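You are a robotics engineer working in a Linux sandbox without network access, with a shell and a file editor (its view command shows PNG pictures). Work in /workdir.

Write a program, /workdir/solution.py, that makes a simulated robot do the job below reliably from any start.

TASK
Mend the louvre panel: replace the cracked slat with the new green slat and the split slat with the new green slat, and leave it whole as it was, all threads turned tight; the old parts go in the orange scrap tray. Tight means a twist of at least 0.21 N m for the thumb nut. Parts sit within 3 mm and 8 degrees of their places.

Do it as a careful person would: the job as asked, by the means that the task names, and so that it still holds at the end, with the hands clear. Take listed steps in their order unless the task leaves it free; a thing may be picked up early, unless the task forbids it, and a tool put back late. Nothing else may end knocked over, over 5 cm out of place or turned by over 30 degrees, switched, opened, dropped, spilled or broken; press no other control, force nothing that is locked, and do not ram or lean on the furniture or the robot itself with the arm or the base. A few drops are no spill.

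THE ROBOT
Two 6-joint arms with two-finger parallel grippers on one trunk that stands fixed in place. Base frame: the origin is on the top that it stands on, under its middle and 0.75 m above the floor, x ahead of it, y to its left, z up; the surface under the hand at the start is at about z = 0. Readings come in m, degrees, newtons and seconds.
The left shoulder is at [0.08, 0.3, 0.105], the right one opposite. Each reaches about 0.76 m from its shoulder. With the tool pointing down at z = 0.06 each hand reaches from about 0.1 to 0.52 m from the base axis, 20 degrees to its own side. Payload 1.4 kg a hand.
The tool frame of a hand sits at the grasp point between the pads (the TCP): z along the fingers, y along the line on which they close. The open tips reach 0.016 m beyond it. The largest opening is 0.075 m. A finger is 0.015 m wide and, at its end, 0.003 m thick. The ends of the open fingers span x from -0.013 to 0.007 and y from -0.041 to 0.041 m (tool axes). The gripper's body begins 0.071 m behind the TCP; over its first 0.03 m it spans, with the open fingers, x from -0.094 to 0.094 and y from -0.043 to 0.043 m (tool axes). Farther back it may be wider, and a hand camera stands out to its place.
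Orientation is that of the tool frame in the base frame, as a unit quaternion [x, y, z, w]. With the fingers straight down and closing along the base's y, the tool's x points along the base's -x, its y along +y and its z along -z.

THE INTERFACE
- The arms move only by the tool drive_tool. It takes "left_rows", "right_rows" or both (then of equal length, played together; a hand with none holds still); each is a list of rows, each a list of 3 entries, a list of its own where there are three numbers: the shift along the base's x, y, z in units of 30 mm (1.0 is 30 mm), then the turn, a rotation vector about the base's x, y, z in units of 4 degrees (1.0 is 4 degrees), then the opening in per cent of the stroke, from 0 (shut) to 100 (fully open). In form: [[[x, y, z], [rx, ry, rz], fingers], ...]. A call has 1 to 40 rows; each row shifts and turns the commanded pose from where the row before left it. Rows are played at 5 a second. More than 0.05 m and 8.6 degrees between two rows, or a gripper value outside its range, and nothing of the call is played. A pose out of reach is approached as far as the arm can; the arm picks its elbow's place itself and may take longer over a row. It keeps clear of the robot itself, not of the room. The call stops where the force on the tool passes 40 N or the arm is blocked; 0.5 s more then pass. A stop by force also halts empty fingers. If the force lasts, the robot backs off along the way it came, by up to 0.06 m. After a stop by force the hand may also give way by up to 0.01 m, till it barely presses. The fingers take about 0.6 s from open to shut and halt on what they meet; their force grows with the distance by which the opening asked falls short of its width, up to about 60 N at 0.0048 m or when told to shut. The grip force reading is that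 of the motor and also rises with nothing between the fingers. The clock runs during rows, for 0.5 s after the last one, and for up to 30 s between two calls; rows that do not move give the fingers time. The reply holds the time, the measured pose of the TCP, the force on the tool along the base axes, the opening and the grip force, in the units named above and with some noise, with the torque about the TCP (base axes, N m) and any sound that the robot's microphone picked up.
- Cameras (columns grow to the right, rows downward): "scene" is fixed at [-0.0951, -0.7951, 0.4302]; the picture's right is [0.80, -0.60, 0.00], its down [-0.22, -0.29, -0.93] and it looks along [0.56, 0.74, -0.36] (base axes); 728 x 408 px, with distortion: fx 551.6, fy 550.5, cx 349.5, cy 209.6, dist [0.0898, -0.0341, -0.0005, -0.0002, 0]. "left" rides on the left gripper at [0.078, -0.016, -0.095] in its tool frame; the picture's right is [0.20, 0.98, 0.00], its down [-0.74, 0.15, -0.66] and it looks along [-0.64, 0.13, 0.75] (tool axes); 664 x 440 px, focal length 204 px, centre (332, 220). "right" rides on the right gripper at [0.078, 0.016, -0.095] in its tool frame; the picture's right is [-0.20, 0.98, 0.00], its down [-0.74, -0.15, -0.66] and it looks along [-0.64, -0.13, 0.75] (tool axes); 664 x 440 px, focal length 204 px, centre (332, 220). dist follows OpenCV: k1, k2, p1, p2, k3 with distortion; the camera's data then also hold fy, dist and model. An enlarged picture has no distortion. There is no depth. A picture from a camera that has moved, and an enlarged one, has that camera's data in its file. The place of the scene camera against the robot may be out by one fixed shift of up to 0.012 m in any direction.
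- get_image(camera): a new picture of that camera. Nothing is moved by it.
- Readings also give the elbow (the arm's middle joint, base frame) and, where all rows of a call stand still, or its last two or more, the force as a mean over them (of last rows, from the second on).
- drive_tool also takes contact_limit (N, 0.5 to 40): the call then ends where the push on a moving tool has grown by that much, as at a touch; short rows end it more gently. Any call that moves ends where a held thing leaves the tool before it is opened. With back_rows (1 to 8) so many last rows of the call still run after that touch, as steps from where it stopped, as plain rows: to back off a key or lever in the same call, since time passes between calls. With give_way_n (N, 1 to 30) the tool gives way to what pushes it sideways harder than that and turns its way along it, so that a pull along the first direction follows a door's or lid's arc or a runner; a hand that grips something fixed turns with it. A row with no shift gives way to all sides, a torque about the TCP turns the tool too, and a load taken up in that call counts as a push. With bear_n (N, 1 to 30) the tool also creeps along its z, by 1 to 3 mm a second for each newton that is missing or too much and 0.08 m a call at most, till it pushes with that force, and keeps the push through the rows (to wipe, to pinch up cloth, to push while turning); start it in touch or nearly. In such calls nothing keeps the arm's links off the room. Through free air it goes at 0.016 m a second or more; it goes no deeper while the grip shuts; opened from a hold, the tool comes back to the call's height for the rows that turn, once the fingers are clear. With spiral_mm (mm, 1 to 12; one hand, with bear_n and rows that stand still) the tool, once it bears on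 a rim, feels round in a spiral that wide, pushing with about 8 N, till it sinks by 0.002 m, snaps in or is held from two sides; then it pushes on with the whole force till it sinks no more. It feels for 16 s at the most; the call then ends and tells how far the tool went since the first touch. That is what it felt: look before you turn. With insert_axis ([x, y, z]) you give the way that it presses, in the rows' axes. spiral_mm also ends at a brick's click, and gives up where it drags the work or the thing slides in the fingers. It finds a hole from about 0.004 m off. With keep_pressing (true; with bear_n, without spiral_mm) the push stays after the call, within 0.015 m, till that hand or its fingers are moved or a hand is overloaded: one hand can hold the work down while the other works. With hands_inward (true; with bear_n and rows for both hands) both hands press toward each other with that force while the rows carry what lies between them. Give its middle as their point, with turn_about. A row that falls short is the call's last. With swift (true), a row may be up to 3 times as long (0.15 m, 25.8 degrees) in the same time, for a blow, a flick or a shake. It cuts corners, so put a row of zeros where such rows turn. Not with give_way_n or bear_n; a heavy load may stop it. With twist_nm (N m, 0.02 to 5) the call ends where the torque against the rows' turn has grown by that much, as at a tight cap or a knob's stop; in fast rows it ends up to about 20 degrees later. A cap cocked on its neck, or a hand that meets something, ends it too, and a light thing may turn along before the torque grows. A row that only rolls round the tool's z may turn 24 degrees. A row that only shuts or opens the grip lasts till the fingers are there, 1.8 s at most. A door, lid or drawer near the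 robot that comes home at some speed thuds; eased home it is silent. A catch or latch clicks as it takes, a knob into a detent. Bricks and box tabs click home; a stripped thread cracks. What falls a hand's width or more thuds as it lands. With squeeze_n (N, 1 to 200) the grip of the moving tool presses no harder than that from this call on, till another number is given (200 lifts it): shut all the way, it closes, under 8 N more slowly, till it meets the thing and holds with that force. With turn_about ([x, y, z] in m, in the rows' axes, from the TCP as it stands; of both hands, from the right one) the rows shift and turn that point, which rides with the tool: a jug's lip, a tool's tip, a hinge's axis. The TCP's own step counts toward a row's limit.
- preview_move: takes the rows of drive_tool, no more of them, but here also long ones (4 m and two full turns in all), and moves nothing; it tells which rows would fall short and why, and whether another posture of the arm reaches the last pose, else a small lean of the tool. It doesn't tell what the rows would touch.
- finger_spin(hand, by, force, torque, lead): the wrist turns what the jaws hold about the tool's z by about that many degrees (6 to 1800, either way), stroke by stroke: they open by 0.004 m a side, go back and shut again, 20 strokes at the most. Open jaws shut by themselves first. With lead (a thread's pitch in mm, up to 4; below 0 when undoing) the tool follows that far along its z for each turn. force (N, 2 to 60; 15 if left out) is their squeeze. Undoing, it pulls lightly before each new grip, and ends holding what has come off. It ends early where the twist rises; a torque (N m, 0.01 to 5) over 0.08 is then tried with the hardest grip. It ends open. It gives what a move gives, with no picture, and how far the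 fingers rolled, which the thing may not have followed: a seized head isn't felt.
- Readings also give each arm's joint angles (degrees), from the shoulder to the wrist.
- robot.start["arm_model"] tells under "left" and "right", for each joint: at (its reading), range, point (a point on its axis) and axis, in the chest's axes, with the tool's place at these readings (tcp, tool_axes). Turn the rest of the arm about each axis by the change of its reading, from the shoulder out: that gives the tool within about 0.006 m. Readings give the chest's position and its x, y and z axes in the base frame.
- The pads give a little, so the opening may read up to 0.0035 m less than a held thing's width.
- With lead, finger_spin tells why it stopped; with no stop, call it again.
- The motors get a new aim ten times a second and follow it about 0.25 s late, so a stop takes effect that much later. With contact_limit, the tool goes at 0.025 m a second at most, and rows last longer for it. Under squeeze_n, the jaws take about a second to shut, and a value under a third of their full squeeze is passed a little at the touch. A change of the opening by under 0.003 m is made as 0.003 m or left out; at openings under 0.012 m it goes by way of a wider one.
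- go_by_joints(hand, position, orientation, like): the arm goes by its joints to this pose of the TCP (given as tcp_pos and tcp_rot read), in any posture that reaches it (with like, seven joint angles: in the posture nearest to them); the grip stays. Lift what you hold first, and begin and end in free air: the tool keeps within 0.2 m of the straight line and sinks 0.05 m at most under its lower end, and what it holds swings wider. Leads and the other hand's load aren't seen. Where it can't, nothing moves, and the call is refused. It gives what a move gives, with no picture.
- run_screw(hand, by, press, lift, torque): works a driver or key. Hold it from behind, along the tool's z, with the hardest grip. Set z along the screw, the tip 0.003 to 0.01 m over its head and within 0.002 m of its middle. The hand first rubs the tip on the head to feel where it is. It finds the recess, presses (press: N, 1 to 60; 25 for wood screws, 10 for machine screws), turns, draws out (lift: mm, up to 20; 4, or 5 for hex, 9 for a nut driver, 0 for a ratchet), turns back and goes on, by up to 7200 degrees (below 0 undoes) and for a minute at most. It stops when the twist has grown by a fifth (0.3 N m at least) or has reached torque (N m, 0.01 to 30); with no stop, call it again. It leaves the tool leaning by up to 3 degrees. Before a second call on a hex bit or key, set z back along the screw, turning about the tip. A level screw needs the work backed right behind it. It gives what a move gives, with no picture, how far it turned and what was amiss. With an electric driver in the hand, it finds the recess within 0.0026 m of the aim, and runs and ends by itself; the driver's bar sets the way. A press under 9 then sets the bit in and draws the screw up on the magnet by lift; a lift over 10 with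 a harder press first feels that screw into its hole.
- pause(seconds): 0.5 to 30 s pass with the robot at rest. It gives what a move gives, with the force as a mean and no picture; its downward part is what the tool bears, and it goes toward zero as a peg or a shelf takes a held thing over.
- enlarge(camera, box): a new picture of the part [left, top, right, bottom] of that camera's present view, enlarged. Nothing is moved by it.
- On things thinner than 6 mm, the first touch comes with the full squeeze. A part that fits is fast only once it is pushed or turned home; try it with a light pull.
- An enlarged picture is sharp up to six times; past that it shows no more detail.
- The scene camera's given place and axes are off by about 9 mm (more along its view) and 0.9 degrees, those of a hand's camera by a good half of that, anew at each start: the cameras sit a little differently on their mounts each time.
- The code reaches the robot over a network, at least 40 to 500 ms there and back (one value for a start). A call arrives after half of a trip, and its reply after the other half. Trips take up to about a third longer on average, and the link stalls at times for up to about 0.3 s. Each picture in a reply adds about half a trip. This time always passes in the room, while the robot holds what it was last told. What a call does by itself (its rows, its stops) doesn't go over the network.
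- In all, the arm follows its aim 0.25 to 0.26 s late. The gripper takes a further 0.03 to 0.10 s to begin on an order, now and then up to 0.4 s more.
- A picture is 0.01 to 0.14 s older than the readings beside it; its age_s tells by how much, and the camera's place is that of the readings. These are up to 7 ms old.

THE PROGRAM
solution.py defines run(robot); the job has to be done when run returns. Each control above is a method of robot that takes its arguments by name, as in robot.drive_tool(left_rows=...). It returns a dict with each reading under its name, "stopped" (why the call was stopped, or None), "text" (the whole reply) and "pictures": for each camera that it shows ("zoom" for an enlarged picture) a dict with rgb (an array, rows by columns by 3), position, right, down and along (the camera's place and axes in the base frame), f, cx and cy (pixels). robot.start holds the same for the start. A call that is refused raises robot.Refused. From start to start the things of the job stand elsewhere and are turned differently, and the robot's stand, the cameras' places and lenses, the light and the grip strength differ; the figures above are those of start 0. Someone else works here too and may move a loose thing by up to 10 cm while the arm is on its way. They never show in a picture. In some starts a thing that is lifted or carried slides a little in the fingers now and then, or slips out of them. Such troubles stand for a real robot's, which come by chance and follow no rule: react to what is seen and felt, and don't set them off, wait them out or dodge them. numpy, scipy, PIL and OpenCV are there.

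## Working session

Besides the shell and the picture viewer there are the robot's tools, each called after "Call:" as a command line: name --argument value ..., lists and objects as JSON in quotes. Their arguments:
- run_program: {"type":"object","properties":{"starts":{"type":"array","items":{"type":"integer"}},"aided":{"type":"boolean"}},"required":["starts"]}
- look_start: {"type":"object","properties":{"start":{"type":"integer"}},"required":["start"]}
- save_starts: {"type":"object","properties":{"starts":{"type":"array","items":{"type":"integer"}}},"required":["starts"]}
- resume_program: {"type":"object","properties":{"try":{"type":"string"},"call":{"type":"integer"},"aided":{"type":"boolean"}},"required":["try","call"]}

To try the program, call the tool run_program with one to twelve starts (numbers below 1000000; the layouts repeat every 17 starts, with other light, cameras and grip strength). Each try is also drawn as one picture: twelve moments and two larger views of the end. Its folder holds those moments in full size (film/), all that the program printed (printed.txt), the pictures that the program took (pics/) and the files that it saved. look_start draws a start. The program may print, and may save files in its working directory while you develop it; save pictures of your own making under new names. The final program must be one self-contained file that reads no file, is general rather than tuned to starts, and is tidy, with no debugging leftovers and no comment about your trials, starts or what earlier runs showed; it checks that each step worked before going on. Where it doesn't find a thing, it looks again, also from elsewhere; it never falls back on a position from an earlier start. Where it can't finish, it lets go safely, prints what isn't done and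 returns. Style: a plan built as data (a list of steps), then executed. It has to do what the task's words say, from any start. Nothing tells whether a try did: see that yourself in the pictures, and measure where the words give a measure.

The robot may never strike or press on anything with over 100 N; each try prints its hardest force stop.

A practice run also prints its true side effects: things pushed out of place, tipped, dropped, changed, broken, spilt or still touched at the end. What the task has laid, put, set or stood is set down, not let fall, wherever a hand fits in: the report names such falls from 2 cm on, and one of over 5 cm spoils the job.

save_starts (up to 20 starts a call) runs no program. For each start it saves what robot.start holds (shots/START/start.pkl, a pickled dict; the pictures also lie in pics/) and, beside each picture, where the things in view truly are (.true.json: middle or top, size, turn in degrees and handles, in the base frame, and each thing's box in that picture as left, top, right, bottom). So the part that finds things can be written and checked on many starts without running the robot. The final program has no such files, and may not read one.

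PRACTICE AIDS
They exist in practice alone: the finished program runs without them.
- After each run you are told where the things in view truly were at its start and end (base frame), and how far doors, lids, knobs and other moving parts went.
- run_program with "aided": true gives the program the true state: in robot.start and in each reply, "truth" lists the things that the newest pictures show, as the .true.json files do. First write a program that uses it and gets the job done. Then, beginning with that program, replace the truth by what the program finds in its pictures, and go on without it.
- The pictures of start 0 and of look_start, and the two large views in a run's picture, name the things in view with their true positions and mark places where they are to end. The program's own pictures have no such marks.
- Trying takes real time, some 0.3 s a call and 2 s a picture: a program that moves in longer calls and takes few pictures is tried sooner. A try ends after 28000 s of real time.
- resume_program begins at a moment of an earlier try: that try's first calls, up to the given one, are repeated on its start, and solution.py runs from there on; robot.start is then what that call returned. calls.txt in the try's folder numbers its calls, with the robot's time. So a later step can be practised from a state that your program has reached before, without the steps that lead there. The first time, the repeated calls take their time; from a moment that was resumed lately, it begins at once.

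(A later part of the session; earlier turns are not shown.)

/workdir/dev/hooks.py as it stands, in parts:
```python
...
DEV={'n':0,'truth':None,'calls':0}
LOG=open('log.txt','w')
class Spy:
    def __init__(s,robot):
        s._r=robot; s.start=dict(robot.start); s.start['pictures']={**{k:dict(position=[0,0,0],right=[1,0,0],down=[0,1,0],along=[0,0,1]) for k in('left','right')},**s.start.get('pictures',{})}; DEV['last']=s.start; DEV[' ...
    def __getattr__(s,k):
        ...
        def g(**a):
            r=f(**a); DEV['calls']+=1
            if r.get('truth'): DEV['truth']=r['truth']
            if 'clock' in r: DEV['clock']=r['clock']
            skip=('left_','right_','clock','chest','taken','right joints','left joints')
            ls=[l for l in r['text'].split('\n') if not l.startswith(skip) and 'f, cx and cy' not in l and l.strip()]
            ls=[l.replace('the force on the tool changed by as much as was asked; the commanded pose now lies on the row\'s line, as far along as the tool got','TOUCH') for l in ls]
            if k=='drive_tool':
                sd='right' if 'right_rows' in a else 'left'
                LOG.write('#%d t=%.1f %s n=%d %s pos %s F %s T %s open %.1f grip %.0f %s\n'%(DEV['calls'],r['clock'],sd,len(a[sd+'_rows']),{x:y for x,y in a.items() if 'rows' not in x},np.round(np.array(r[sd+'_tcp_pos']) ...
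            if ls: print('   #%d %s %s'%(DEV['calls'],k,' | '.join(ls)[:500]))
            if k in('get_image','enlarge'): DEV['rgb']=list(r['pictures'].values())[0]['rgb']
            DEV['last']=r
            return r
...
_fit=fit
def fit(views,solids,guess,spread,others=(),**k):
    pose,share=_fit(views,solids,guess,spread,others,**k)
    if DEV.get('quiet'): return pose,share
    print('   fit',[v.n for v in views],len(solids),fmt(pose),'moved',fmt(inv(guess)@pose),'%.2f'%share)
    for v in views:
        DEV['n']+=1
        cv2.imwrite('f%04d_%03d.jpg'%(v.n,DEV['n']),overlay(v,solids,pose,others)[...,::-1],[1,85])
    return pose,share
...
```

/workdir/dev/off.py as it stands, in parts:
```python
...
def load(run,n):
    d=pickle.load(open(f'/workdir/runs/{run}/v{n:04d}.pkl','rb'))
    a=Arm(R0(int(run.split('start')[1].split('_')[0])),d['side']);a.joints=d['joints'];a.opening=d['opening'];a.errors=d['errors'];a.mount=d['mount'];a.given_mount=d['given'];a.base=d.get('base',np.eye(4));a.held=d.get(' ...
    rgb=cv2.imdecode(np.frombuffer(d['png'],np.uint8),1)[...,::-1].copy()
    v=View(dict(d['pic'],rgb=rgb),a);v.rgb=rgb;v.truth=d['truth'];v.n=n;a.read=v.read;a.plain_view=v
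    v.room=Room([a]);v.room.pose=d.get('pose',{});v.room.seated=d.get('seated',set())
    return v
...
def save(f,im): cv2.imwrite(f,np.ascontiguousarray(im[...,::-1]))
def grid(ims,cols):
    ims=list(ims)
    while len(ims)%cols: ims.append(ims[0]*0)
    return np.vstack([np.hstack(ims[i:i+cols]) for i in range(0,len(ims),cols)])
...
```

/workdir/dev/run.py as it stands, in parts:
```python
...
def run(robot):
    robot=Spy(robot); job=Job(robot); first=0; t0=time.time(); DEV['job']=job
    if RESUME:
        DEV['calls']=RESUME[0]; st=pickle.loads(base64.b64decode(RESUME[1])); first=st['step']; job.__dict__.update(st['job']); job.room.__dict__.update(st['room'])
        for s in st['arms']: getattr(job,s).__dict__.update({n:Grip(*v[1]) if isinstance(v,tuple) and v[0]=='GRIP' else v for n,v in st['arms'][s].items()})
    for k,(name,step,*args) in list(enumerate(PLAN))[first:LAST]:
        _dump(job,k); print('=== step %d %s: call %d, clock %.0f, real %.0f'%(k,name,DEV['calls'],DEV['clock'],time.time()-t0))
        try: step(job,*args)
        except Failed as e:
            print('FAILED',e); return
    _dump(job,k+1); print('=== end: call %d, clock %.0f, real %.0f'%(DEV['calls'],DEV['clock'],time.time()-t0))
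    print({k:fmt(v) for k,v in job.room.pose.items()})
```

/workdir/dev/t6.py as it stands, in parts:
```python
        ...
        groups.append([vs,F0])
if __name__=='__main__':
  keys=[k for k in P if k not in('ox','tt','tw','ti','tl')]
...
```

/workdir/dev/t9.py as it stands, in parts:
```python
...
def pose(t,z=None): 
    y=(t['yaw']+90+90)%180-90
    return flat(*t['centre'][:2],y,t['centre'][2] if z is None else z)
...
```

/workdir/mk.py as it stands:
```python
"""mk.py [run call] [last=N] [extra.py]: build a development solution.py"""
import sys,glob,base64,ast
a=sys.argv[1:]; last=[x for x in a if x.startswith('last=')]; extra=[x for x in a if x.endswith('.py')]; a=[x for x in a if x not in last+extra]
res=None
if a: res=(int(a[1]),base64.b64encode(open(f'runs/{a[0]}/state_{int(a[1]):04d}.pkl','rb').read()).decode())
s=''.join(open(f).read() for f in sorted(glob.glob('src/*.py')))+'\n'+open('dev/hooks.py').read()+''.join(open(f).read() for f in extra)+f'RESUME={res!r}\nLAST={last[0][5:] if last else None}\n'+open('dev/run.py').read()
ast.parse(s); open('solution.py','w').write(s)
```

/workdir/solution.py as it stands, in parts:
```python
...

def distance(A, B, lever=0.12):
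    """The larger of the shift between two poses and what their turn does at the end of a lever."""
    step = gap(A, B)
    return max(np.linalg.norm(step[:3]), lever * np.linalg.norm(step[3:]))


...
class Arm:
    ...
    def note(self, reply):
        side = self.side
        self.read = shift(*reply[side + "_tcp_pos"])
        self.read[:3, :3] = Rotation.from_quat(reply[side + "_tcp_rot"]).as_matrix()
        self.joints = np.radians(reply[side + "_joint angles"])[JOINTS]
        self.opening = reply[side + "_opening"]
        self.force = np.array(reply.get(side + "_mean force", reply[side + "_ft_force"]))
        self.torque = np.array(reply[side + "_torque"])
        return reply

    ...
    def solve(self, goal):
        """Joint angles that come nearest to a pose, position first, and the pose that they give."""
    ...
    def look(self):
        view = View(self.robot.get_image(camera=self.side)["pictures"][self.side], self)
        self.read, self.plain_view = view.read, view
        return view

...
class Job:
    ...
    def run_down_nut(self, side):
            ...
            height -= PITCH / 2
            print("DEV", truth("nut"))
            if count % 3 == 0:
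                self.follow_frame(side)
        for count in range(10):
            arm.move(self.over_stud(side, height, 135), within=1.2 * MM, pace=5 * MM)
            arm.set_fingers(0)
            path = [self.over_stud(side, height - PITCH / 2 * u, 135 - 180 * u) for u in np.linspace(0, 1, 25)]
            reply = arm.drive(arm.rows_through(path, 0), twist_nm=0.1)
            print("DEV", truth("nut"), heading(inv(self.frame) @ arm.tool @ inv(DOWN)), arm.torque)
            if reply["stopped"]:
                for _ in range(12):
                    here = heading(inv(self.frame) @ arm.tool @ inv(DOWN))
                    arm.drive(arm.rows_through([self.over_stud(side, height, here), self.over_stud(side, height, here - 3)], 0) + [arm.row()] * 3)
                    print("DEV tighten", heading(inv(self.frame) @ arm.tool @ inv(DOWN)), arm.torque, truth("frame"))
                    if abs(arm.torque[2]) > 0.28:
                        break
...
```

```bash
cd /workdir; python3 - <<'E'
p='dev/hooks.py'; s=open(p).read()
s=s.replace("def fit(views,solids,guess,spread,others=(),**k):\n    pose,share=_fit(views,solids,guess,spread,others,**k)","def fit(views,solids,guess,spread,others=(),*a,**k):\n    pose,share=_fit(views,solids,guess,spread,others,*a,**k)")
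s=s.replace("LOG=open('log.txt','w')","LOG=open('log.txt','w'); OUT=open('out.txt','w'); _print=print\ndef print(*a): _print(*a,file=OUT,flush=True)")
open(p,'w').write(s)
p='dev/run.py'; s=open(p).read()
s=s.replace("print('FAILED',e); return","print('FAILED',e); _print('FAILED',name,e); return")
open(p,'w').write(s)
E
cat > dev/dry.py <<'E'
"""dry run of solution.py against a fake robot (catches plain programming errors only)"""
import os,sys,pickle,numpy as np
from scipy.spatial.transform import Rotation as Ro
os.makedirs('/workdir/tmp/dry',exist_ok=True); os.chdir('/workdir/tmp/dry')
G={'__name__':'sol'}; exec(compile(open('/workdir/solution.py').read(),'/workdir/solution.py','exec'),G)
class Fake:
    class Refused(Exception): pass
    def __init__(s):
        s.start=pickle.load(open('/workdir/shots/0/start.pkl','rb')); s.arms={k:G['Arm'](s,k) for k in('left','right')}; s.t=0; s.n=0
    def reply(s,stopped=None):
        r={'text':'','stopped':stopped,'clock':s.t,'pictures':{}}
        for k,a in s.arms.items():
            r[k+'_tcp_pos']=list(a.read[:3,3]); r[k+'_tcp_rot']=list(Ro.from_matrix(a.read[:3,:3]).as_quat())
            r[k+'_joint angles']=list(np.degrees(np.insert(a.joints,2,0))); r[k+'_opening']=a.opening; r[k+'_ft_force']=[0,0,0]; r[k+'_torque']=[0,0,.3 if s.tight else 0]; r[k+'_grasp_force']=0
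        return r
    tight=False
    def drive_tool(s,left_rows=None,right_rows=None,**o):
        for k,rows in(('left',left_rows),('right',right_rows)):
            if not rows: continue
            a=s.arms[k]; assert 1<=len(rows)<=40,len(rows)
            for p,r,f in rows:
                m=3 if o.get('swift') else 1
                assert np.linalg.norm(p)*.03<=.05*m and (np.linalg.norm(r)*4<=8.6*m) and 0<=f<=100,(p,r,f)
                T=a.read.copy(); T[:3,3]+=np.array(p)*.03; T[:3,:3]=Ro.from_rotvec(np.radians(4)*np.array(r)).as_matrix()@T[:3,:3]
                a.joints,got=a.solve(T); a.read=T if G['distance'](T,got)<.001 else got; s.t+=.2
                if f>0: a.opening=f*.075/100; a.pre=a.opening
                else: a.opening={16:.005,60:.042}.get(round(a.pre*1000),.0275)
        s.t+=.7
        if 'twist_nm' in o: s.tight=True; return s.reply('twist')
        return s.reply()
    def pic(s,k):
        a=s.arms[k]; C=a.read@a.mount; p=dict(s.start['pictures'][k]); p.update(position=C[:3,3],right=C[:3,0],down=C[:3,1],along=C[:3,2]); return p
    def get_image(s,camera): r=s.reply(); r['pictures']={camera:s.pic(camera)}; return r
    def enlarge(s,camera,box): r=s.reply(); r['pictures']={'zoom':s.pic(camera)}; return r
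    def pause(s,seconds): return s.reply()
    def finger_spin(s,**k): s.tight=True; return s.reply('twist')
flat=G['flat']; real_fit=G['fit']; real_c=G['Room'].candidates
def fit(views,solids,guess,*a,**k):
    if np.random.rand()<.1: real_fit(views,solids,guess,*a,**k)
    return guess,.9
G['fit']=fit
def cand(self,view,thing,look,around,reach):
    real_c(self,view,thing,look,around,reach)
    P={('frame',0):flat(.354,-.163,7),('tray',0):flat(.326,.365,-2),('slat','new 0'):flat(.318,.15,-14,.03),('slat','new 1'):flat(.333,.21,-14,.03)}
    return [(.9,P.get(thing,self.pose.get(thing)))]
G['Room'].candidates=cand
real_m=G['Arm'].calibrate_mount
G['Arm'].calibrate_mount=lambda s:(s.look(),True)[1]
G['is_bare0']=G['is_bare']; G['is_bare']=lambda c:G['is_bare0'](c)|True
fd=G['Job'].find_damage
def find_damage(job):
    try: fd(job)
    except G['Failed']: pass
    job.damaged=[('slat',4),('slat',1)]
G['PLAN'][:]=[(n,find_damage if f is fd else f,*a) for n,f,*a in G['PLAN']]
f=Fake(); G['run'](f); print('dry run ended, clock',f.t)
E
python3 mk.py; time python3 dev/dry.py; grep -E '===|FAIL|spot' tmp/dry/out.txt
```

```text
dry run ended, clock 939.10000000006
=== step 0 calibrate the right arm: call 0, clock 0, real 0
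=== step 1 find the damaged slats: call 25, clock 31, real 1
=== step 2 calibrate the left arm: call 31, clock 36, real 2
=== step 3 find the new slats and the tray: call 48, clock 60, real 2
=== step 4 take off the near nut: call 55, clock 69, real 3
DEV spot [160.0 -12.0 0.0 | 0.00 0.00 50.00]
=== step 5 take off the far nut: call 102, clock 180, real 5
DEV spot [160.0 60.0 0.0 | 0.00 0.00 50.00]
=== step 6 take off the near strip: call 150, clock 292, real 6
DEV spot [320.0 -456.0 0.0 | 0.00 0.00 -90.00]
=== step 7 take off the far strip: call 170, clock 332, real 7
DEV spot [320.0 -384.0 0.0 | -0.00 -0.00 -98.00]
=== step 8 take out the first damaged slat: call 190, clock 370, real 7
DEV spot [300.0 36.0 0.0 | 0.00 0.00 7.00]
=== step 9 lay it in the scrap tray: call 210, clock 406, real 8
=== step 10 put a new slat in its place: call 233, clock 453, real 8
=== step 11 take out the second damaged slat: call 258, clock 497, real 8
DEV spot [300.0 36.0 0.0 | 0.00 0.00 7.00]
=== step 12 lay it in the scrap tray: call 278, clock 534, real 8
=== step 13 put a new slat in its place: call 301, clock 581, real 9
=== step 14 put on the far strip: call 326, clock 627, real 9
=== step 15 put on the near strip: call 354, clock 667, real 9
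=== step 16 put on the far nut: call 382, clock 708, real 10
=== step 17 run down the far nut: call 410, clock 744, real 10
=== step 18 put on the near nut: call 444, clock 824, real 11
=== step 19 run down the near nut: call 472, clock 859, real 11
=== end: call 506, clock 939, real 13
real	0m13.553s
user	0m16.402s
sys	0m0.295s
```

Call:
run_program --starts '[2,7,9,13]' --aided true

```text
start 2: the program ran to its end; ended at 744 s after 431 calls; force stops 0; side effects: sh slat is still touched; picture: runs/012_start2/film.png
truly, at the start (base frame, m): green louvre frame middle [0.352, -0.173, 0.025], turned -88.0 degrees; green slat middle [0.342, -0.073, 0.021], turned -88.0 degrees; green slat middle [0.319, 0.219, 0.03], turned -80.0 degrees; green slat middle [0.345, -0.153, 0.021], turned -88.0 degrees; green slat middle [0.347, -0.193, 0.021], turned -88.0 degrees; green slat middle [0.33, 0.158, 0.03], turned -80.0 degrees; green slat middle [0.35, -0.273, 0.021], turned -88.0 degrees; cover strip middle [0.256, -0.176, 0.032], turned -88.0 degrees; cover strip middle [0.436, -0.169, 0.032], turned -88.0 degrees; thumb nut middle [0.256, -0.176, 0.044], turned -88.0 degrees; thumb nut middle [0.436, -0.169, 0.044], turned -88.0 degrees; cracked slat middle [0.344, -0.113, 0.021], turned -88.0 degrees; split slat middle [0.348, -0.233, 0.021], turned -88.0 degrees; orange scrap tray top [0.334, 0.365, 0.004], turned -90.0 degrees; orange scrap tray middle [0.334, 0.365, 0.015], turned -90.0 degrees; slat rest middle [0.325, 0.188, 0.012], turned -80.0 degrees
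truly, at the end (base frame, m): green louvre frame middle [0.35, -0.175, 0.025], turned -87.0 degrees; green slat middle [0.34, -0.076, 0.021], turned -88.0 degrees; green slat middle [0.319, 0.219, 0.03], turned -80.0 degrees; green slat middle [0.343, -0.156, 0.021], turned -88.0 degrees; green slat middle [0.345, -0.196, 0.021], turned -87.0 degrees; green slat middle [0.342, -0.12, 0.07], turned -89.0 degrees; green slat middle [0.349, -0.275, 0.021], turned -87.0 degrees; cover strip middle [0.325, -0.454, 0.005], turned 180.0 degrees; cover strip middle [0.319, -0.389, 0.005], turned 180.0 degrees; thumb nut middle [0.161, -0.013, 0.007], turned -177.0 degrees; thumb nut middle [0.161, 0.059, 0.007], turned -179.0 degrees; cracked slat middle [0.336, 0.396, 0.012], turned -89.0 degrees; split slat middle [0.347, -0.236, 0.021], turned -87.0 degrees; orange scrap tray top [0.334, 0.365, 0.004], turned -90.0 degrees; orange scrap tray middle [0.334, 0.365, 0.015], turned -90.0 degrees; mosquito heater switch middle [0.56, -0.01, 0.025], turned to -7.0 degrees (shut -7.0, open 7.0)
truly, parts that move: mosquito heater switch turns from -7 (shut) to 7 (open) degrees: -7 at the start, -7 to -7 on the way, -7 at the end; desk fan speed dial turns from 0 (shut) to 120 (open) degrees: 0 at the start, 0 to 0 on the way, 0 at the end; desk fan vanes turns from 0 (shut) to 180 (open) degrees: 0 at the start, 0 to 0 on the way, 0 at the end
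FAILED put a new slat in its place a slat does not go into its seat

start 7: the program ran to its end; ended at 789 s after 451 calls; force stops 0; side effects: none; picture: runs/012_start7/film.png
truly, at the start (base frame, m): green louvre frame middle [0.338, -0.171, 0.025], turned -102.0 degrees; green slat middle [0.354, -0.072, 0.021], turned -102.0 degrees; green slat middle [0.328, 0.243, 0.03], turned -89.0 degrees; green slat middle [0.337, -0.15, 0.021], turned -102.0 degrees; green slat middle [0.329, -0.189, 0.021], turned -102.0 degrees; green slat middle [0.329, 0.181, 0.03], turned -89.0 degrees; green slat middle [0.312, -0.268, 0.021], turned -102.0 degrees; cover strip middle [0.245, -0.151, 0.032], turned -102.0 degrees; cover strip middle [0.421, -0.189, 0.032], turned -102.0 degrees; thumb nut middle [0.245, -0.151, 0.044], turned -102.0 degrees; thumb nut middle [0.421, -0.189, 0.044], turned -102.0 degrees; cracked slat middle [0.346, -0.111, 0.021], turned -102.0 degrees; split slat middle [0.32, -0.229, 0.021], turned -102.0 degrees; orange scrap tray top [0.332, 0.37, 0.004], turned -90.0 degrees; orange scrap tray middle [0.332, 0.37, 0.015], turned -90.0 degrees; slat rest middle [0.328, 0.212, 0.012], turned -89.0 degrees
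truly, at the end (base frame, m): green louvre frame middle [0.322, -0.156, 0.025], turned -97.0 degrees; green slat middle [0.329, -0.056, 0.021], turned -97.0 degrees; green slat middle [0.327, 0.247, 0.03], turned -89.0 degrees; green slat middle [0.319, -0.136, 0.021], turned -97.0 degrees; green slat middle [0.314, -0.176, 0.021], turned -97.0 degrees; green slat middle [0.323, -0.096, 0.021], turned -97.0 degrees; green slat middle [0.305, -0.255, 0.021], turned -97.0 degrees; cover strip middle [0.315, -0.459, 0.005], turned 180.0 degrees; cover strip middle [0.316, -0.388, 0.005], turned -180.0 degrees; thumb nut middle [0.153, -0.019, 0.007], turned 149.0 degrees; thumb nut middle [0.153, 0.054, 0.007], turned 167.0 degrees; cracked slat middle [0.329, 0.406, 0.012], turned -90.0 degrees; split slat middle [0.332, 0.342, 0.012], turned -90.0 degrees; orange scrap tray top [0.332, 0.37, 0.004], turned -90.0 degrees; slat rest middle [0.328, 0.212, 0.012], turned -89.0 degrees; orange scrap tray middle [0.332, 0.37, 0.015], turned -90.0 degrees
truly, parts that move: mosquito heater switch turns from -7 (shut) to 7 (open) degrees: -7 at the start, -7 to -7 on the way, -7 at the end; desk fan speed dial turns from 0 (shut) to 120 (open) degrees: 0 at the start, 0 to 0 on the way, 0 at the end
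FAILED put a new slat in its place the fingers did not get hold of a slat

start 9: the program ran to its end; ended at 458 s after 248 calls; force stops 0; side effects: none; picture: runs/012_start9/film.png
truly, at the start (base frame, m): green louvre frame middle [0.359, -0.177, 0.025], turned -80.0 degrees; green slat middle [0.337, -0.079, 0.021], turned -80.0 degrees; green slat middle [0.318, 0.214, 0.03], turned -85.0 degrees; green slat middle [0.35, -0.158, 0.021], turned -80.0 degrees; green slat middle [0.357, -0.198, 0.021], turned -80.0 degrees; green slat middle [0.323, 0.152, 0.03], turned -85.0 degrees; green slat middle [0.37, -0.277, 0.021], turned -80.0 degrees; cover strip middle [0.264, -0.193, 0.032], turned -80.0 degrees; cover strip middle [0.442, -0.163, 0.032], turned -80.0 degrees; thumb nut middle [0.264, -0.193, 0.044], turned -80.0 degrees; thumb nut middle [0.442, -0.163, 0.044], turned -80.0 degrees; cracked slat middle [0.343, -0.119, 0.021], turned -80.0 degrees; split slat middle [0.363, -0.237, 0.021], turned -80.0 degrees; orange scrap tray top [0.322, 0.362, 0.004], turned -86.0 degrees; orange scrap tray middle [0.322, 0.362, 0.015], turned -86.0 degrees; slat rest middle [0.321, 0.183, 0.012], turned -85.0 degrees
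truly, at the end (base frame, m): green louvre frame middle [0.359, -0.176, 0.025], turned -78.0 degrees; green slat middle [0.334, -0.079, 0.021], turned -79.0 degrees; green slat middle [0.318, 0.214, 0.03], turned -85.0 degrees; green slat middle [0.35, -0.158, 0.021], turned -79.0 degrees; green slat middle [0.357, -0.197, 0.021], turned -79.0 degrees; green slat middle [0.323, 0.152, 0.03], turned -85.0 degrees; green slat middle [0.373, -0.276, 0.021], turned -79.0 degrees; cover strip middle [0.319, -0.459, 0.005], turned 179.0 degrees; cover strip middle [0.442, -0.16, 0.032], turned -78.0 degrees; thumb nut middle [0.162, -0.018, 0.007], turned -177.0 degrees; thumb nut middle [0.163, 0.052, 0.007], turned 102.0 degrees; cracked slat middle [0.342, -0.119, 0.021], turned -79.0 degrees; split slat middle [0.365, -0.237, 0.021], turned -79.0 degrees; orange scrap tray top [0.322, 0.362, 0.004], turned -86.0 degrees; orange scrap tray middle [0.322, 0.362, 0.015], turned -86.0 degrees; louvre leaflet middle [0.62, -0.285, 0.133], turned -90.0 degrees
truly, parts that move: mosquito heater switch turns from -7 (shut) to 7 (open) degrees: -7 at the start, -7 to -7 on the way, -7 at the end
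FAILED take off the far strip a strip slipped out of the fingers

start 13: the program ran to its end; ended at 515 s after 271 calls; force stops 0; side effects: none; picture: runs/012_start13/film.png
truly, at the start (base frame, m): green louvre frame middle [0.306, -0.168, 0.025], turned -103.0 degrees; green slat middle [0.324, -0.07, 0.021], turned -103.0 degrees; green slat middle [0.269, 0.233, 0.03], turned -96.0 degrees; green slat middle [0.306, -0.148, 0.021], turned -103.0 degrees; green slat middle [0.296, -0.187, 0.021], turned -103.0 degrees; green slat middle [0.262, 0.171, 0.03], turned -96.0 degrees; green slat middle [0.278, -0.264, 0.021], turned -103.0 degrees; cover strip middle [0.213, -0.146, 0.032], turned -103.0 degrees; cover strip middle [0.389, -0.188, 0.032], turned -103.0 degrees; thumb nut middle [0.213, -0.146, 0.044], turned -103.0 degrees; thumb nut middle [0.389, -0.188, 0.044], turned -103.0 degrees; cracked slat middle [0.315, -0.109, 0.021], turned -103.0 degrees; split slat middle [0.287, -0.225, 0.021], turned -103.0 degrees; orange scrap tray top [0.27, 0.37, 0.004], turned -90.0 degrees; louvre leaflet middle [0.57, -0.285, 0.133], turned -90.0 degrees; orange scrap tray middle [0.27, 0.37, 0.015], turned -90.0 degrees
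truly, at the end (base frame, m): green louvre frame middle [0.3, -0.163, 0.025], turned -103.0 degrees; green slat middle [0.317, -0.065, 0.021], turned -103.0 degrees; green slat middle [0.269, 0.233, 0.03], turned -96.0 degrees; green slat middle [0.299, -0.143, 0.021], turned -103.0 degrees; green slat middle [0.29, -0.182, 0.021], turned -103.0 degrees; green slat middle [0.262, 0.171, 0.03], turned -96.0 degrees; green slat middle [0.273, -0.26, 0.021], turned -103.0 degrees; cover strip middle [0.311, -0.458, 0.005], turned 179.0 degrees; cover strip middle [0.299, -0.391, 0.005], turned 180.0 degrees; thumb nut middle [0.162, -0.018, 0.007], turned -169.0 degrees; thumb nut middle [0.16, 0.055, 0.007], turned -170.0 degrees; cracked slat middle [0.341, 0.05, 0.008], turned -103.0 degrees; split slat middle [0.282, -0.221, 0.021], turned -103.0 degrees; orange scrap tray top [0.27, 0.37, 0.004], turned -90.0 degrees; slat rest middle [0.265, 0.202, 0.012], turned -96.0 degrees; mosquito heater switch middle [0.51, -0.01, 0.025], turned to -7.0 degrees (shut -7.0, open 7.0)
truly, parts that move: mosquito heater switch turns from -7 (shut) to 7 (open) degrees: -7 at the start, -7 to -7 on the way, -7 at the end; desk fan speed dial turns from 0 (shut) to 120 (open) degrees: 0 at the start, 0 to 0 on the way, 0 at the end
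FAILED lay it in the scrap tray the fingers did not get hold of a slat
```

```bash
cd /workdir; sed -n '1,/step 4 /p' runs/012_start2/out.txt | cut -c1-170; sed -n '/step 8 /,$p' runs/012_start2/out.txt | cut -c1-170 | sed 's/drive_tool stopped in //' | head -90
```

```text
=== step 0 calibrate the right arm: call 0, clock 0, real 0
   fit [2] 58 [346.7 -178.8 4.3 | 0.36 0.01 1.68] moved [3.7 0.2 4.3 | 0.36 0.01 1.68] 0.63
   fit [12] 58 [346.7 -172.0 0.6 | 0.26 -0.01 2.06] moved [5.9 0.4 0.6 | 0.26 -0.02 -1.94] 0.59
   fit [14] 58 [345.8 -173.9 -0.4 | -0.25 0.08 1.90] moved [-1.0 -0.3 -0.4 | -0.25 0.09 -0.16] 0.69
   fit [16] 58 [347.7 -170.3 1.4 | 0.61 -0.01 1.86] moved [-0.6 2.0 1.4 | 0.61 -0.02 -0.05] 0.51
   fit [19] 58 [345.9 -173.7 0.0 | 0.15 -0.36 1.58] moved [0.0 0.2 0.0 | 0.15 -0.36 -0.20] 0.73
   fit [23] 58 [343.7 -173.8 -0.5 | -0.28 0.17 1.68] moved [-0.9 0.9 -0.5 | -0.28 0.17 -0.08] 0.63
   fit [26] 58 [343.8 -171.9 0.4 | 0.14 0.25 2.01] moved [-1.0 2.3 0.4 | 0.15 0.25 0.04] 0.55
   fit [28] 58 [342.7 -175.5 -1.9 | -0.62 0.66 2.02] moved [-2.4 -1.5 -1.9 | -0.61 0.67 -0.07] 0.67
   fit [30] 58 [345.4 -173.8 0.5 | 0.28 0.07 2.16] moved [0.0 0.3 0.5 | 0.28 0.07 0.04] 0.55
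DEV 8 0.810631178405185 [-0.15 -0.01  0.24 -0.04  0.18 -0.36 -0.03  0.17  0.05  0.06  0.02 -0.02] [0.6 6.1 3.9 | 0.13 0.02 -0.29]
=== step 1 find the damaged slats: call 30, clock 39, real 40
   fit [32] 58 [345.2 -173.1 0.3 | 0.20 0.08 2.23] moved [-0.4 1.2 0.3 | 0.20 0.08 0.14] 0.58
DEV [0.    0.337 0.    0.    0.319 0.   ]
=== step 2 calibrate the left arm: call 32, clock 41, real 42
   fit [43] 58 [337.4 -172.1 -1.1 | -0.04 2.07 0.66] moved [7.2 1.0 -1.1 | -0.04 2.07 0.66] 0.52
   fit [43] 58 [336.8 -134.8 0.9 | -3.70 1.62 -0.37] moved [6.5 8.3 0.9 | -3.70 1.62 -0.37] 0.09
   fit [43] 58 [343.5 -213.2 -12.9 | -0.03 -3.53 0.64] moved [13.3 -10.1 -12.9 | -0.03 -3.53 0.64] 0.03
   fit [43] 58 [356.5 -170.3 0.9 | 0.17 -0.42 14.55] moved [-4.5 -2.1 0.9 | 0.11 -0.44 -1.45] 0.11
   fit [45] 58 [350.4 -174.5 0.2 | -0.22 0.00 0.58] moved [-1.0 -0.3 0.2 | -0.22 0.01 -0.10] 0.48
   fit [47] 58 [357.0 -171.9 0.6 | -0.20 -0.50 1.53] moved [5.4 1.3 0.6 | -0.21 -0.49 0.56] 0.41
   fit [49] 58 [357.1 -168.1 0.3 | -0.08 0.04 2.70] moved [-0.6 0.4 0.3 | -0.08 0.04 -0.06] 0.29
   fit [51] 58 [356.0 -168.3 -2.8 | 0.18 0.16 2.87] moved [-1.6 0.2 -2.8 | 0.19 0.16 0.12] 0.60
   fit [53] 58 [356.6 -171.0 -0.7 | 0.24 0.10 2.34] moved [-2.5 -0.6 -0.7 | 0.24 0.10 -0.42] 0.48
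DEV 5 0.5411857287497766 [ 0.01  0.32 -0.27 -1.19  1.93  1.59 -0.39  0.28 -0.25 -0.25  0.08  0.06] [-8.9 -2.4 4.5 | 0.09 -0.03 -0.12]
=== step 3 find the new slats and the tray: call 53, clock 71, real 71
   fit [55] 5 [334.7 368.8 -0.5 | -0.35 1.68 -0.38] moved [-4.3 -1.2 -0.5 | -0.35 1.68 -0.38] 0.68
   fit [57] 3 [320.1 219.8 28.9 | 0.10 0.22 10.05] moved [-3.6 2.4 -1.1 | 0.11 0.21 2.05] 0.89
   fit [59] 3 [331.1 159.5 29.3 | -0.68 0.08 10.31] moved [-1.7 1.8 -0.7 | -0.67 0.13 2.31] 0.92
=== step 4 take off the near nut: call 60, clock 82, real 81
=== step 8 take out the first damaged slat: call 225, clock 423, real 659
DEV spot [316.0 40.0 0.0 | 0.00 0.00 2.49]
   fit [232] 44 [343.4 -176.7 -0.7 | -0.23 0.11 2.36] moved [-1.1 -0.2 -0.7 | -0.23 0.11 -0.13] 0.74
   fit [239] 44 [343.5 -176.4 -0.3 | -0.24 0.00 2.33] moved [0.1 0.4 -0.3 | -0.24 0.01 -0.03] 0.80
DEV at [0.5 2.6 -1.6 | -0.29 -0.18 -0.07]
   fit [246] 3 [325.1 -127.8 73.8 | 2.58 -168.11 -60.48] moved [0.5 0.7 1.0 | -0.10 0.21 0.67] 0.06
DEV in hand [0.4 0.0 -1.6 | 0.33 0.24 0.21] 0.055914008881656284
   #250 row 17 (right hand): TOUCH
   #251 row 9 (right hand): TOUCH
=== step 9 lay it in the scrap tray: call 253, clock 470, real 715
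   fit [259] 3 [314.2 40.2 7.4 | 50.04 0.88 1.81] moved [-1.8 0.1 -0.3 | 0.04 -0.40 -0.38] 0.31
   fit [262] 3 [317.1 39.5 6.6 | 55.09 -0.15 2.27] moved [1.1 -1.0 -0.2 | 5.10 0.79 2.04] 0.62
   fit [266] 3 [313.5 40.2 6.1 | 56.60 0.12 1.95] moved [-3.7 0.1 -0.9 | 1.51 0.07 -0.38] 0.55
   fit [269] 3 [314.2 40.4 6.1 | 59.41 0.90 1.84] moved [0.7 0.2 -0.2 | 2.82 0.55 -0.43] 1.00
   #272 row 11 (left hand): TOUCH
   #273 row 9 (left hand): TOUCH
   #274 row 18 (left hand): TOUCH
   #275 row 3 (left hand): TOUCH
   fit [278] 3 [312.9 40.1 51.6 | 3.38 -179.60 -0.63] moved [0.4 -0.5 -0.7 | -0.06 0.18 -0.01] 0.83
DEV in hand [-0.5 0.2 0.6 | 59.40 0.19 -0.29] 0.8253760124088256
   fit [281] 5 [331.8 368.4 -1.7 | 0.15 0.13 -0.20] moved [-2.8 -0.4 -1.7 | 0.15 0.13 0.18] 0.02
   fit [287] 5 [327.6 355.7 2.1 | -1.02 2.37 8.07] moved [-7.3 -3.6 2.1 | -0.94 2.40 4.07] 0.22
   fit [287] 5 [363.6 363.0 -0.8 | 0.05 -0.04 -4.18] moved [-1.5 6.2 -0.8 | 0.05 -0.04 -0.18] 0.00
   fit [287] 5 [303.8 355.8 0.1 | -0.15 0.17 -3.10] moved [-0.8 -1.0 0.1 | -0.15 0.16 0.90] 0.01
   fit [287] 5 [394.2 370.7 -1.4 | 0.09 0.40 -0.34] moved [-1.2 10.8 -1.4 | 0.08 0.40 3.66] 0.00
   fit [289] 5 [335.6 364.7 -0.2 | 0.84 -0.72 -0.13] moved [0.9 -7.1 -0.2 | 0.84 -0.72 -0.13] 0.94
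   fit [291] 5 [333.0 367.3 -4.3 | 0.20 -0.23 0.02] moved [-2.6 2.6 -4.3 | 0.20 -0.23 0.16] 0.49
   #294 row 17 (left hand): TOUCH
   #295 row 2 (left hand): TOUCH
=== step 10 put a new slat in its place: call 300, clock 545, real 797
   fit [305] 3 [329.0 162.5 30.5 | -0.95 0.13 9.92] moved [-1.5 3.3 1.2 | -0.26 0.07 -0.39] 0.47
   fit [308] 3 [332.3 159.3 31.4 | 1.33 -0.22 10.08] moved [-1.8 0.0 1.4 | 1.31 -0.32 2.08] 0.83
   fit [311] 3 [330.5 161.0 32.2 | -0.09 -0.29 9.62] moved [-1.5 2.1 0.7 | -1.42 0.06 -0.46] 0.33
   fit [317] 3 [329.6 161.7 32.4 | 0.06 -0.33 9.71] moved [-0.7 0.8 0.2 | 0.14 -0.06 0.08] 0.47
   #321 row 6 (right hand): TOUCH
   #322 row 5 (right hand): TOUCH
   #323 row 2 (right hand): TOUCH
   fit [328] 3 [323.5 3.7 123.6 | 3.14 -167.40 -60.67] moved [-1.2 0.0 -1.4 | 0.08 1.06 0.44] 1.00
DEV in hand [-0.1 6.1 -8.2 | -0.21 1.06 0.41] 0.999999999999996
   fit [331] 41 [343.6 -177.1 -0.2 | -0.08 0.06 2.16] moved [0.2 -0.7 -0.2 | -0.08 0.06 -0.17] 0.80
   fit [332] 3 [324.7 -136.0 100.1 | 3.86 -168.78 -61.72] moved [-0.1 0.1 0.2 | 0.23 0.62 -0.07] 0.78
DEV in hand [-0.3 6.4 -8.5 | -0.44 1.49 0.85] 0.7793189504750373
   fit [336] 41 [343.7 -176.9 -0.3 | -0.12 0.04 2.19] moved [0.1 0.2 -0.3 | -0.12 0.04 0.03] 0.75
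DEV seat [1.2 -0.3 42.4 | -0.04 -0.13 0.05] [ 0.1 -1.2 -1.2]
DEV seat [-1.1 0.0 28.2 | -0.04 -0.13 0.05] [ 0.  -0.5  0.7]
DEV seat [0.1 0.5 10.8 | 0.06 -0.24 0.01] [-0.6 -0.3 -0.3]
   #345 row 11 (right hand): TOUCH
   #346 row 8 (right hand): TOUCH
DEV seat end [-1.2 2.3 5.6 | 0.83 0.23 0.69] [ 0.3 -0.5 -0.9]
   fit [349] 41 [343.8 -176.9 -0.3 | -0.16 0.07 2.20] moved [0.1 -0.0 -0.3 | -0.16 0.07 0.00] 0.79
   fit [350] 3 [326.9 -136.7 100.2 | -2.91 167.89 61.57] moved [-0.0 0.1 0.0 | 0.06 0.05 -0.08] 0.89
DEV in hand [-0.3 6.5 -8.4 | -0.50 1.48 0.94] 0.8930670580194721
   fit [357] 41 [343.6 -176.3 -0.2 | -0.10 0.04 2.23] moved [-0.2 0.6 -0.2 | -0.10 0.04 0.03] 0.74
DEV seat [-0.6 -0.3 42.4 | -0.01 0.07 0.19] [0.6 0.3 0.3]
DEV seat [-0.0 0.4 25.4 | -0.02 -0.21 -0.04] [ 0.4 -0.1  0.2]
   #365 row 13 (right hand): TOUCH
   #366 row 8 (right hand): TOUCH
   #367 row 6 (right hand): TOUCH
DEV seat end [-0.3 1.1 20.4 | 0.35 0.28 0.27] [0.4 0.2 0. ]
   fit [370] 41 [343.8 -177.1 -0.2 | -0.12 0.06 2.18] moved [0.2 -0.8 -0.2 | -0.12 0.06 -0.05] 0.82
   fit [371] 3 [326.8 -136.8 98.9 | -2.92 168.23 61.74] moved [0.0 0.1 -0.2 | -0.08 0.11 -0.00] 0.89
DEV in hand [-0.4 6.4 -8.2 | -0.42 1.56 1.02] 0.8913999747790813
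   fit [375] 41 [343.8 -176.5 -0.3 | -0.14 0.05 2.27] moved [0.0 0.6 -0.3 | -0.14 0.05 0.09] 0.77
DEV seat [1.9 -0.7 41.1 | -0.26 0.06 -0.18] [-1.3  0.1 -1.6]
DEV seat [1.9 -0.2 27.1 | -0.01 -0.13 -0.00] [-0.3 -0.1 -0.1]
   #383 row 12 (right hand): TOUCH
   #384 row 6 (right hand): TOUCH
DEV seat end [1.0 0.1 20.5 | 0.35 -0.14 0.00] [ 0.2 -0.7 -0.5]
   fit [387] 41 [343.4 -176.1 -0.1 | -0.11 0.04 2.38] moved [-0.4 0.4 -0.1 | -0.11 0.04 0.11] 0.81
   fit [388] 3 [324.9 -136.4 99.9 | -2.71 167.86 61.97] moved [-0.1 0.0 -0.1 | 0.15 0.06 -0.10] 0.89
DEV in hand [-0.3 6.4 -8.2 | -0.57 1.54 1.13] 0.888883740940587
   fit [393] 41 [343.7 -176.3 -0.1 | -0.11 0.03 2.28] moved [0.3 -0.3 -0.1 | -0.11 0.04 -0.10] 0.71
DEV seat [-2.0 -0.0 41.7 | -0.08 0.00 0.03] [ 0.   0.5 -1.2]
DEV seat [-0.6 0.2 29.1 | 0.05 -0.51 0.09] [-0.5 -1.3  0.3]
   #401 row 20 (right hand): TOUCH
DEV seat [-1.0 -0.2 9.5 | -0.08 -0.14 0.10] [0.2 0.5 0.2]
   #403 row 10 (right hand): TOUCH
   #404 row 10 (right hand): TOUCH
   #405 row 6 (right hand): TOUCH
DEV seat end [-1.3 2.2 4.4 | 0.65 -0.85 0.95] [0.  0.5 0.7]
   fit [408] 41 [343.4 -175.6 -0.0 | -0.08 0.09 2.41] moved [-0.3 0.7 -0.0 | -0.08 0.09 0.13] 0.80
   fit [409] 3 [325.2 -133.8 101.0 | -3.07 166.86 62.91] moved [0.2 0.3 -0.2 | -0.75 -0.25 -0.09] 1.00
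DEV in hand [-0.4 6.7 -7.5 | 0.18 1.28 1.05] 0.9999999999999993
   fit [412] 41 [343.3 -175.7 -0.2 | -0.08 0.03 2.39] moved [-0.1 -0.1 -0.2 | -0.08 0.04 -0.03] 0.81
DEV seat [0.3 2.2 41.9 | -0.08 0.00 0.17] [0.7 0.9 0.2]
DEV seat [0.5 2.7 26.8 | -0.09 -0.21 0.10] [-0.1 -0.2  0.7]
DEV seat [0.1 2.2 12.1 | 0.03 -0.06 0.03] [ 0.8 -0.2  0.9]
   #418 row 4 (right hand): TOUCH
DEV seat end [-0.5 1.9 11.4 | -0.06 0.50 -0.50] [ 2.1 -0.3 -0.6]
   fit [421] 41 [344.0 -177.3 -0.1 | -0.10 0.04 2.14] moved [0.7 -1.6 -0.1 | -0.10 0.04 -0.25] 0.80
```

```bash
cd /workdir; sed -n '/step 7 /,$p' runs/012_start9/out.txt | cut -c1-170; tail -12 runs/012_start9/log.txt | cut -c1-200; echo; sed -n '/step 9 /,$p' runs/012_start13/out.txt | cut -c1-170; tail -12 runs/012_start13/log.txt | cut -c1-200
```

```text
=== step 7 take off the far strip: call 222, clock 424, real 678
DEV spot [316.0 -392.0 0.0 | 0.00 0.00 -90.00]
   fit [229] 48 [355.9 -172.7 0.1 | 0.15 -0.47 12.12] moved [1.4 -1.1 0.1 | 0.10 -0.48 -0.15] 0.70
   fit [235] 48 [355.6 -171.8 0.1 | 0.05 -0.44 12.25] moved [-0.1 1.0 0.1 | 0.00 -0.44 0.13] 0.74
   #241 drive_tool stopped in row 5 (right hand): TOUCH
   #242 drive_tool stopped in row 3 (right hand): TOUCH
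   #243 drive_tool stopped in row 3 (right hand): TOUCH
   #244 drive_tool stopped in row 2 (right hand): TOUCH
DEV at [-0.3 0.8 0.0 | 0.11 -0.06 -0.07]
   #247 drive_tool stopped in row 17 (right hand): the held thing left the tool; the commanded pose is now the measured one
FAILED a strip slipped out of the fingers
#237 t=441.3 right n=2 {} pos [ 446.3 -169.8   72. ] F [-0.3, 0.1, 0.1] T [0.01, 0.0, 0.03] open 38.0 grip 0 
#238 t=442.2 right n=2 {} pos [ 446.4 -169.9   72.1] F [-1.0, 0.4, -0.8] T [0.0, -0.01, 0.0] open 38.0 grip 0 
#239 t=443.2 right n=2 {} pos [ 447.3 -168.5   73.1] F [1.1, -0.7, 0.3] T [-0.01, 0.04, 0.02] open 38.0 grip 0 
#240 t=444.2 right n=2 {} pos [ 447.6 -168.6   72.4] F [0.3, 0.8, -0.3] T [0.01, 0.02, 0.02] open 38.0 grip 0 
#241 t=445.8 right n=13 {'contact_limit': 4.0} pos [ 447.4 -169.3   64.8] F [-0.7, -0.5, 0.4] T [0.0, 0.02, -0.01] open 38.0 grip 0 stopped in row 5 (right hand): TOUCH
#242 t=447.0 right n=9 {'contact_limit': 4.0} pos [ 449.  -168.8   63.5] F [-0.6, 0.0, -0.1] T [0.06, -0.01, 0.01] open 38.0 grip 0 stopped in row 3 (right hand): TOUCH
#243 t=448.2 right n=8 {'contact_limit': 4.0} pos [ 448.2 -169.    60.7] F [-0.5, -0.9, 0.4] T [-0.01, 0.02, 0.01] open 38.0 grip 0 stopped in row 3 (right hand): TOUCH
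#244 t=449.2 right n=7 {'contact_limit': 4.0} pos [ 447.9 -169.3   59.2] F [0.8, 0.5, 0.3] T [0.02, -0.01, 0.0] open 38.0 grip 0 stopped in row 2 (right hand): TOUCH
#245 t=451.0 right n=6 {'contact_limit': 4.0} pos [ 446.9 -168.8   49.9] F [0.8, 0.3, 0.0] T [0.01, 0.0, 0.0] open 38.0 grip 0 
#246 t=452.2 right n=2 {} pos [ 447.4 -168.5   51.4] F [-0.1, 0.0, 0.7] T [0.01, 0.02, 0.04] open 28.1 grip 52 
#247 t=456.0 right n=21 {'contact_limit': 8} pos [ 447.2 -168.3   80.3] F [-1.8, -0.2, -0.2] T [0.02, -0.03, 0.02] open 0.0 grip 39 stopped in row 17 (right hand): the held thing left the tool; the co
#248 t=458.0 right n=7 {'contact_limit': 8} pos [ 447.2 -168.8   87.9] F [0.3, -0.4, -0.4] T [0.02, 0.01, 0.02] open 0.0 grip 40 

=== step 9 lay it in the scrap tray: call 246, clock 474, real 709
   fit [252] 3 [338.6 56.3 6.3 | 49.62 -5.73 -11.23] moved [-0.6 -3.5 2.2 | -0.13 -0.32 0.32] 0.29
   fit [255] 3 [340.3 55.8 7.4 | 56.95 -5.71 -11.24] moved [3.5 -0.4 0.3 | 7.14 0.14 -0.33] 1.00
   fit [258] 3 [339.6 57.4 6.4 | 58.39 -6.49 -10.77] moved [-1.0 -0.1 -1.7 | 1.52 -0.33 0.63] 0.94
   fit [260] 3 [339.7 57.5 6.1 | 60.32 -6.79 -10.70] moved [0.0 -0.2 -0.3 | 1.94 -0.09 0.04] 1.00
   #266 drive_tool stopped in row 10 (left hand): TOUCH
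   #267 drive_tool stopped in row 5 (left hand): TOUCH
   #268 drive_tool stopped in row 2 (left hand): TOUCH
FAILED the fingers did not get hold of a slat
#259 t=495.5 left n=2 {} pos [341.9  52.9  47.7] F [0.6, -1.6, 0.9] T [-0.04, -0.01, 0.01] open 59.9 grip 0 
#261 t=496.9 left n=2 {} pos [340.7  53.9  43.2] F [-0.5, 0.6, 0.5] T [0.02, 0.01, 0.02] open 59.9 grip 0 
#262 t=498.1 left n=2 {} pos [340.9  53.9  41.1] F [-3.2, 2.0, -0.6] T [0.0, -0.03, -0.03] open 59.9 grip 0 
#263 t=499.2 left n=2 {} pos [341.3  54.2  41.9] F [0.0, 0.7, 0.2] T [-0.01, -0.03, 0.04] open 59.9 grip 0 
#264 t=500.3 left n=2 {} pos [342.4  54.2  43.5] F [-1.2, 0.8, -0.3] T [0.03, -0.04, 0.07] open 59.9 grip 0 
#265 t=501.4 left n=2 {} pos [342.3  53.8  43.4] F [0.8, 0.4, -0.2] T [0.0, 0.01, -0.01] open 59.9 grip 0 
#266 t=504.0 left n=32 {'contact_limit': 3} pos [342.4  53.9  37.2] F [0.1, 0.5, 0.2] T [0.03, 0.02, -0.01] open 59.9 grip 0 stopped in row 10 (left hand): TOUCH
#267 t=505.6 left n=26 {'contact_limit': 3} pos [341.9  53.9  36.2] F [0.3, 0.7, -0.4] T [0.03, 0.01, 0.02] open 59.9 grip 0 stopped in row 5 (left hand): TOUCH
#268 t=506.7 left n=25 {'contact_limit': 3} pos [342.2  54.   35.8] F [-0.7, -0.3, 0.5] T [-0.03, 0.01, -0.01] open 59.9 grip 0 stopped in row 2 (left hand): TOUCH
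#269 t=508.2 left n=2 {} pos [342.1  53.9  35.8] F [-0.1, -0.4, -0.2] T [0.02, 0.02, -0.01] open 0.0 grip 45 
#270 t=509.7 left n=2 {} pos [342.4  53.6  36.3] F [-0.4, -0.1, -0.5] T [0.02, -0.01, 0.01] open 60.0 grip 0 
#271 t=514.8 left n=22 {'contact_limit': 4.0} pos [342.6  53.5  73.6] F [-0.5, 0.5, 0.9] T [0.03, -0.01, -0.01] open 60.0 grip 0 
```

```bash
cd /workdir; cat > dev/show.py <<'E'
"""show.py run cols n n ...: tile fit overlays (f####) or plain views"""
exec(open('/workdir/dev/off.py').read())
run=sys.argv[1]; ims=[]
for a in sys.argv[3:]:
    fs=sorted(glob.glob(f'/workdir/runs/{run}/f{int(a.rstrip("v")):04d}_*.jpg'))
    im=cv2.imread(fs[0])[...,::-1] if fs and not a.endswith('v') else load(run,int(a.rstrip('v'))).rgb
    w=1400//int(sys.argv[2]); ims.append(cv2.resize(np.ascontiguousarray(im),(w,w*440//664),interpolation=cv2.INTER_AREA))
save('/workdir/tmp/a.png',grid(ims,int(sys.argv[2])))
E
python3 dev/show.py 012_start2 2 246 317 328 332 336 281; grep -h TOUCH runs/012*/log.txt | grep -o "contact_limit': [0-9.]*" | sort | uniq -c;  grep -h contact_limit runs/012*/log.txt | grep -o "contact_limit': [0-9.]*" | sort | uniq -c; sed -n '/step 10 /,$p' runs/012_start7/out.txt | cut -c1-150 | sed 's/drive_tool stopped in //' | grep -v 'fit.* 4[0-9] '
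```

```text
     69 contact_limit': 3
     31 contact_limit': 4.0
      1 contact_limit': 5
     69 contact_limit': 3
     56 contact_limit': 4.0
      9 contact_limit': 5
     47 contact_limit': 8
=== step 10 put a new slat in its place: call 323, clock 585, real 790
   fit [327] 3 [336.7 188.6 30.9 | -0.59 0.72 1.03] moved [-0.3 3.0 2.0 | -0.39 0.22 -0.13] 0.56
   fit [334] 3 [334.6 189.9 31.5 | 0.30 0.68 1.19] moved [-2.1 1.3 0.6 | 0.88 -0.05 0.17] 0.73
   #341 row 3 (right hand): TOUCH
   #342 row 4 (right hand): TOUCH
   #343 row 9 (right hand): TOUCH
   #344 row 2 (right hand): TOUCH
   fit [349] 3 [332.1 29.6 121.4 | 11.80 166.07 60.66] moved [-0.9 0.3 -0.1 | -0.07 -0.25 0.38] 0.47
DEV in hand [0.8 7.3 -9.3 | -0.18 0.01 -0.24] 0.4743854003621728
   fit [352] 3 [311.6 -110.0 102.4 | 9.36 166.69 61.03] moved [-0.2 -0.0 -0.4 | 0.11 0.32 -0.19] 0.76
DEV in hand [0.8 7.1 -9.1 | -0.28 0.13 0.11] 0.7575934100337768
DEV seat [0.6 0.5 41.8 | 0.06 -0.15 0.07] [-0.5 -1.  -0.5]
DEV seat [-0.2 -0.1 25.1 | 0.05 0.00 0.00] [ 0.3  0.3 -0.4]
DEV seat [-0.4 0.2 9.8 | 0.05 -0.03 0.11] [ 0.   0.1 -0.4]
DEV seat end [0.2 1.7 -0.5 | 0.58 -0.32 0.37] [ 0.5 -0.3  0.5]
=== step 11 take out the second damaged slat: call 367, clock 651, real 861
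DEV spot [328.0 68.0 0.0 | 0.00 0.00 -7.42]
DEV at [0.2 -0.4 -0.8 | 0.09 -0.12 -0.64]
   fit [385] 3 [297.2 -221.7 72.5 | 9.41 168.08 60.28] moved [-0.9 0.0 0.2 | 0.23 0.70 -0.49] 0.78
DEV in hand [0.9 1.1 -0.6 | -0.10 0.70 0.52] 0.7785526106850902
   #390 row 18 (right hand): TOUCH
   #391 row 8 (right hand): TOUCH
   #392 row 6 (right hand): TOUCH
   #393 row 4 (right hand): TOUCH
   #394 row 5 (right hand): TOUCH
=== step 12 lay it in the scrap tray: call 396, clock 701, real 914
   fit [402] 3 [325.6 64.6 6.9 | 49.74 -3.69 -7.13] moved [-1.9 -2.9 2.4 | -0.16 -0.48 0.03] 0.25
   fit [405] 3 [326.9 64.6 8.3 | 57.37 -3.92 -7.06] moved [2.0 0.5 0.7 | 7.46 0.18 0.19] 0.83
   fit [409] 3 [325.6 65.1 6.7 | 58.72 -4.29 -6.98] moved [-1.4 -1.2 -1.2 | 1.37 -0.21 0.17] 1.00
   fit [412] 3 [325.8 64.4 6.7 | 60.18 -4.21 -7.01] moved [0.3 -0.3 0.6 | 1.45 0.12 -0.14] 0.84
   #414 row 31 (left hand): TOUCH
   #415 row 3 (left hand): TOUCH
   #416 row 3 (left hand): TOUCH
   fit [419] 3 [324.8 63.3 53.8 | -12.28 -179.06 0.29] moved [0.2 -0.9 -0.0 | 0.15 0.26 0.11] 1.00
DEV in hand [0.1 0.2 0.8 | 60.21 0.18 -0.04] 0.9999999999999991
   fit [422] 5 [336.7 379.5 -2.8 | -0.26 -0.01 -0.23] moved [2.3 -0.8 -2.8 | -0.26 -0.01 -0.07] 0.82
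   #425 row 16 (left hand): TOUCH
   #426 row 7 (left hand): TOUCH
   #427 row 4 (left hand): TOUCH
   #428 row 3 (left hand): TOUCH
=== step 13 put a new slat in its place: call 433, clock 766, real 977
   fit [438] 3 [334.8 252.1 30.8 | -0.25 0.41 1.02] moved [-1.0 3.0 1.2 | -0.34 0.31 -0.41] 0.59
   fit [442] 3 [333.3 252.6 31.9 | 2.01 0.56 1.14] moved [-1.5 0.5 1.1 | 2.26 0.13 0.14] 0.26
   #444 row 2 (right hand): TOUCH
   #445 row 2 (right hand): TOUCH
   #446 row 2 (right hand): TOUCH
   #447 row 2 (right hand): TOUCH
   #448 row 2 (right hand): TOUCH
   #451 row 2 (right hand): TOUCH
FAILED the fingers did not get hold of a slat
```

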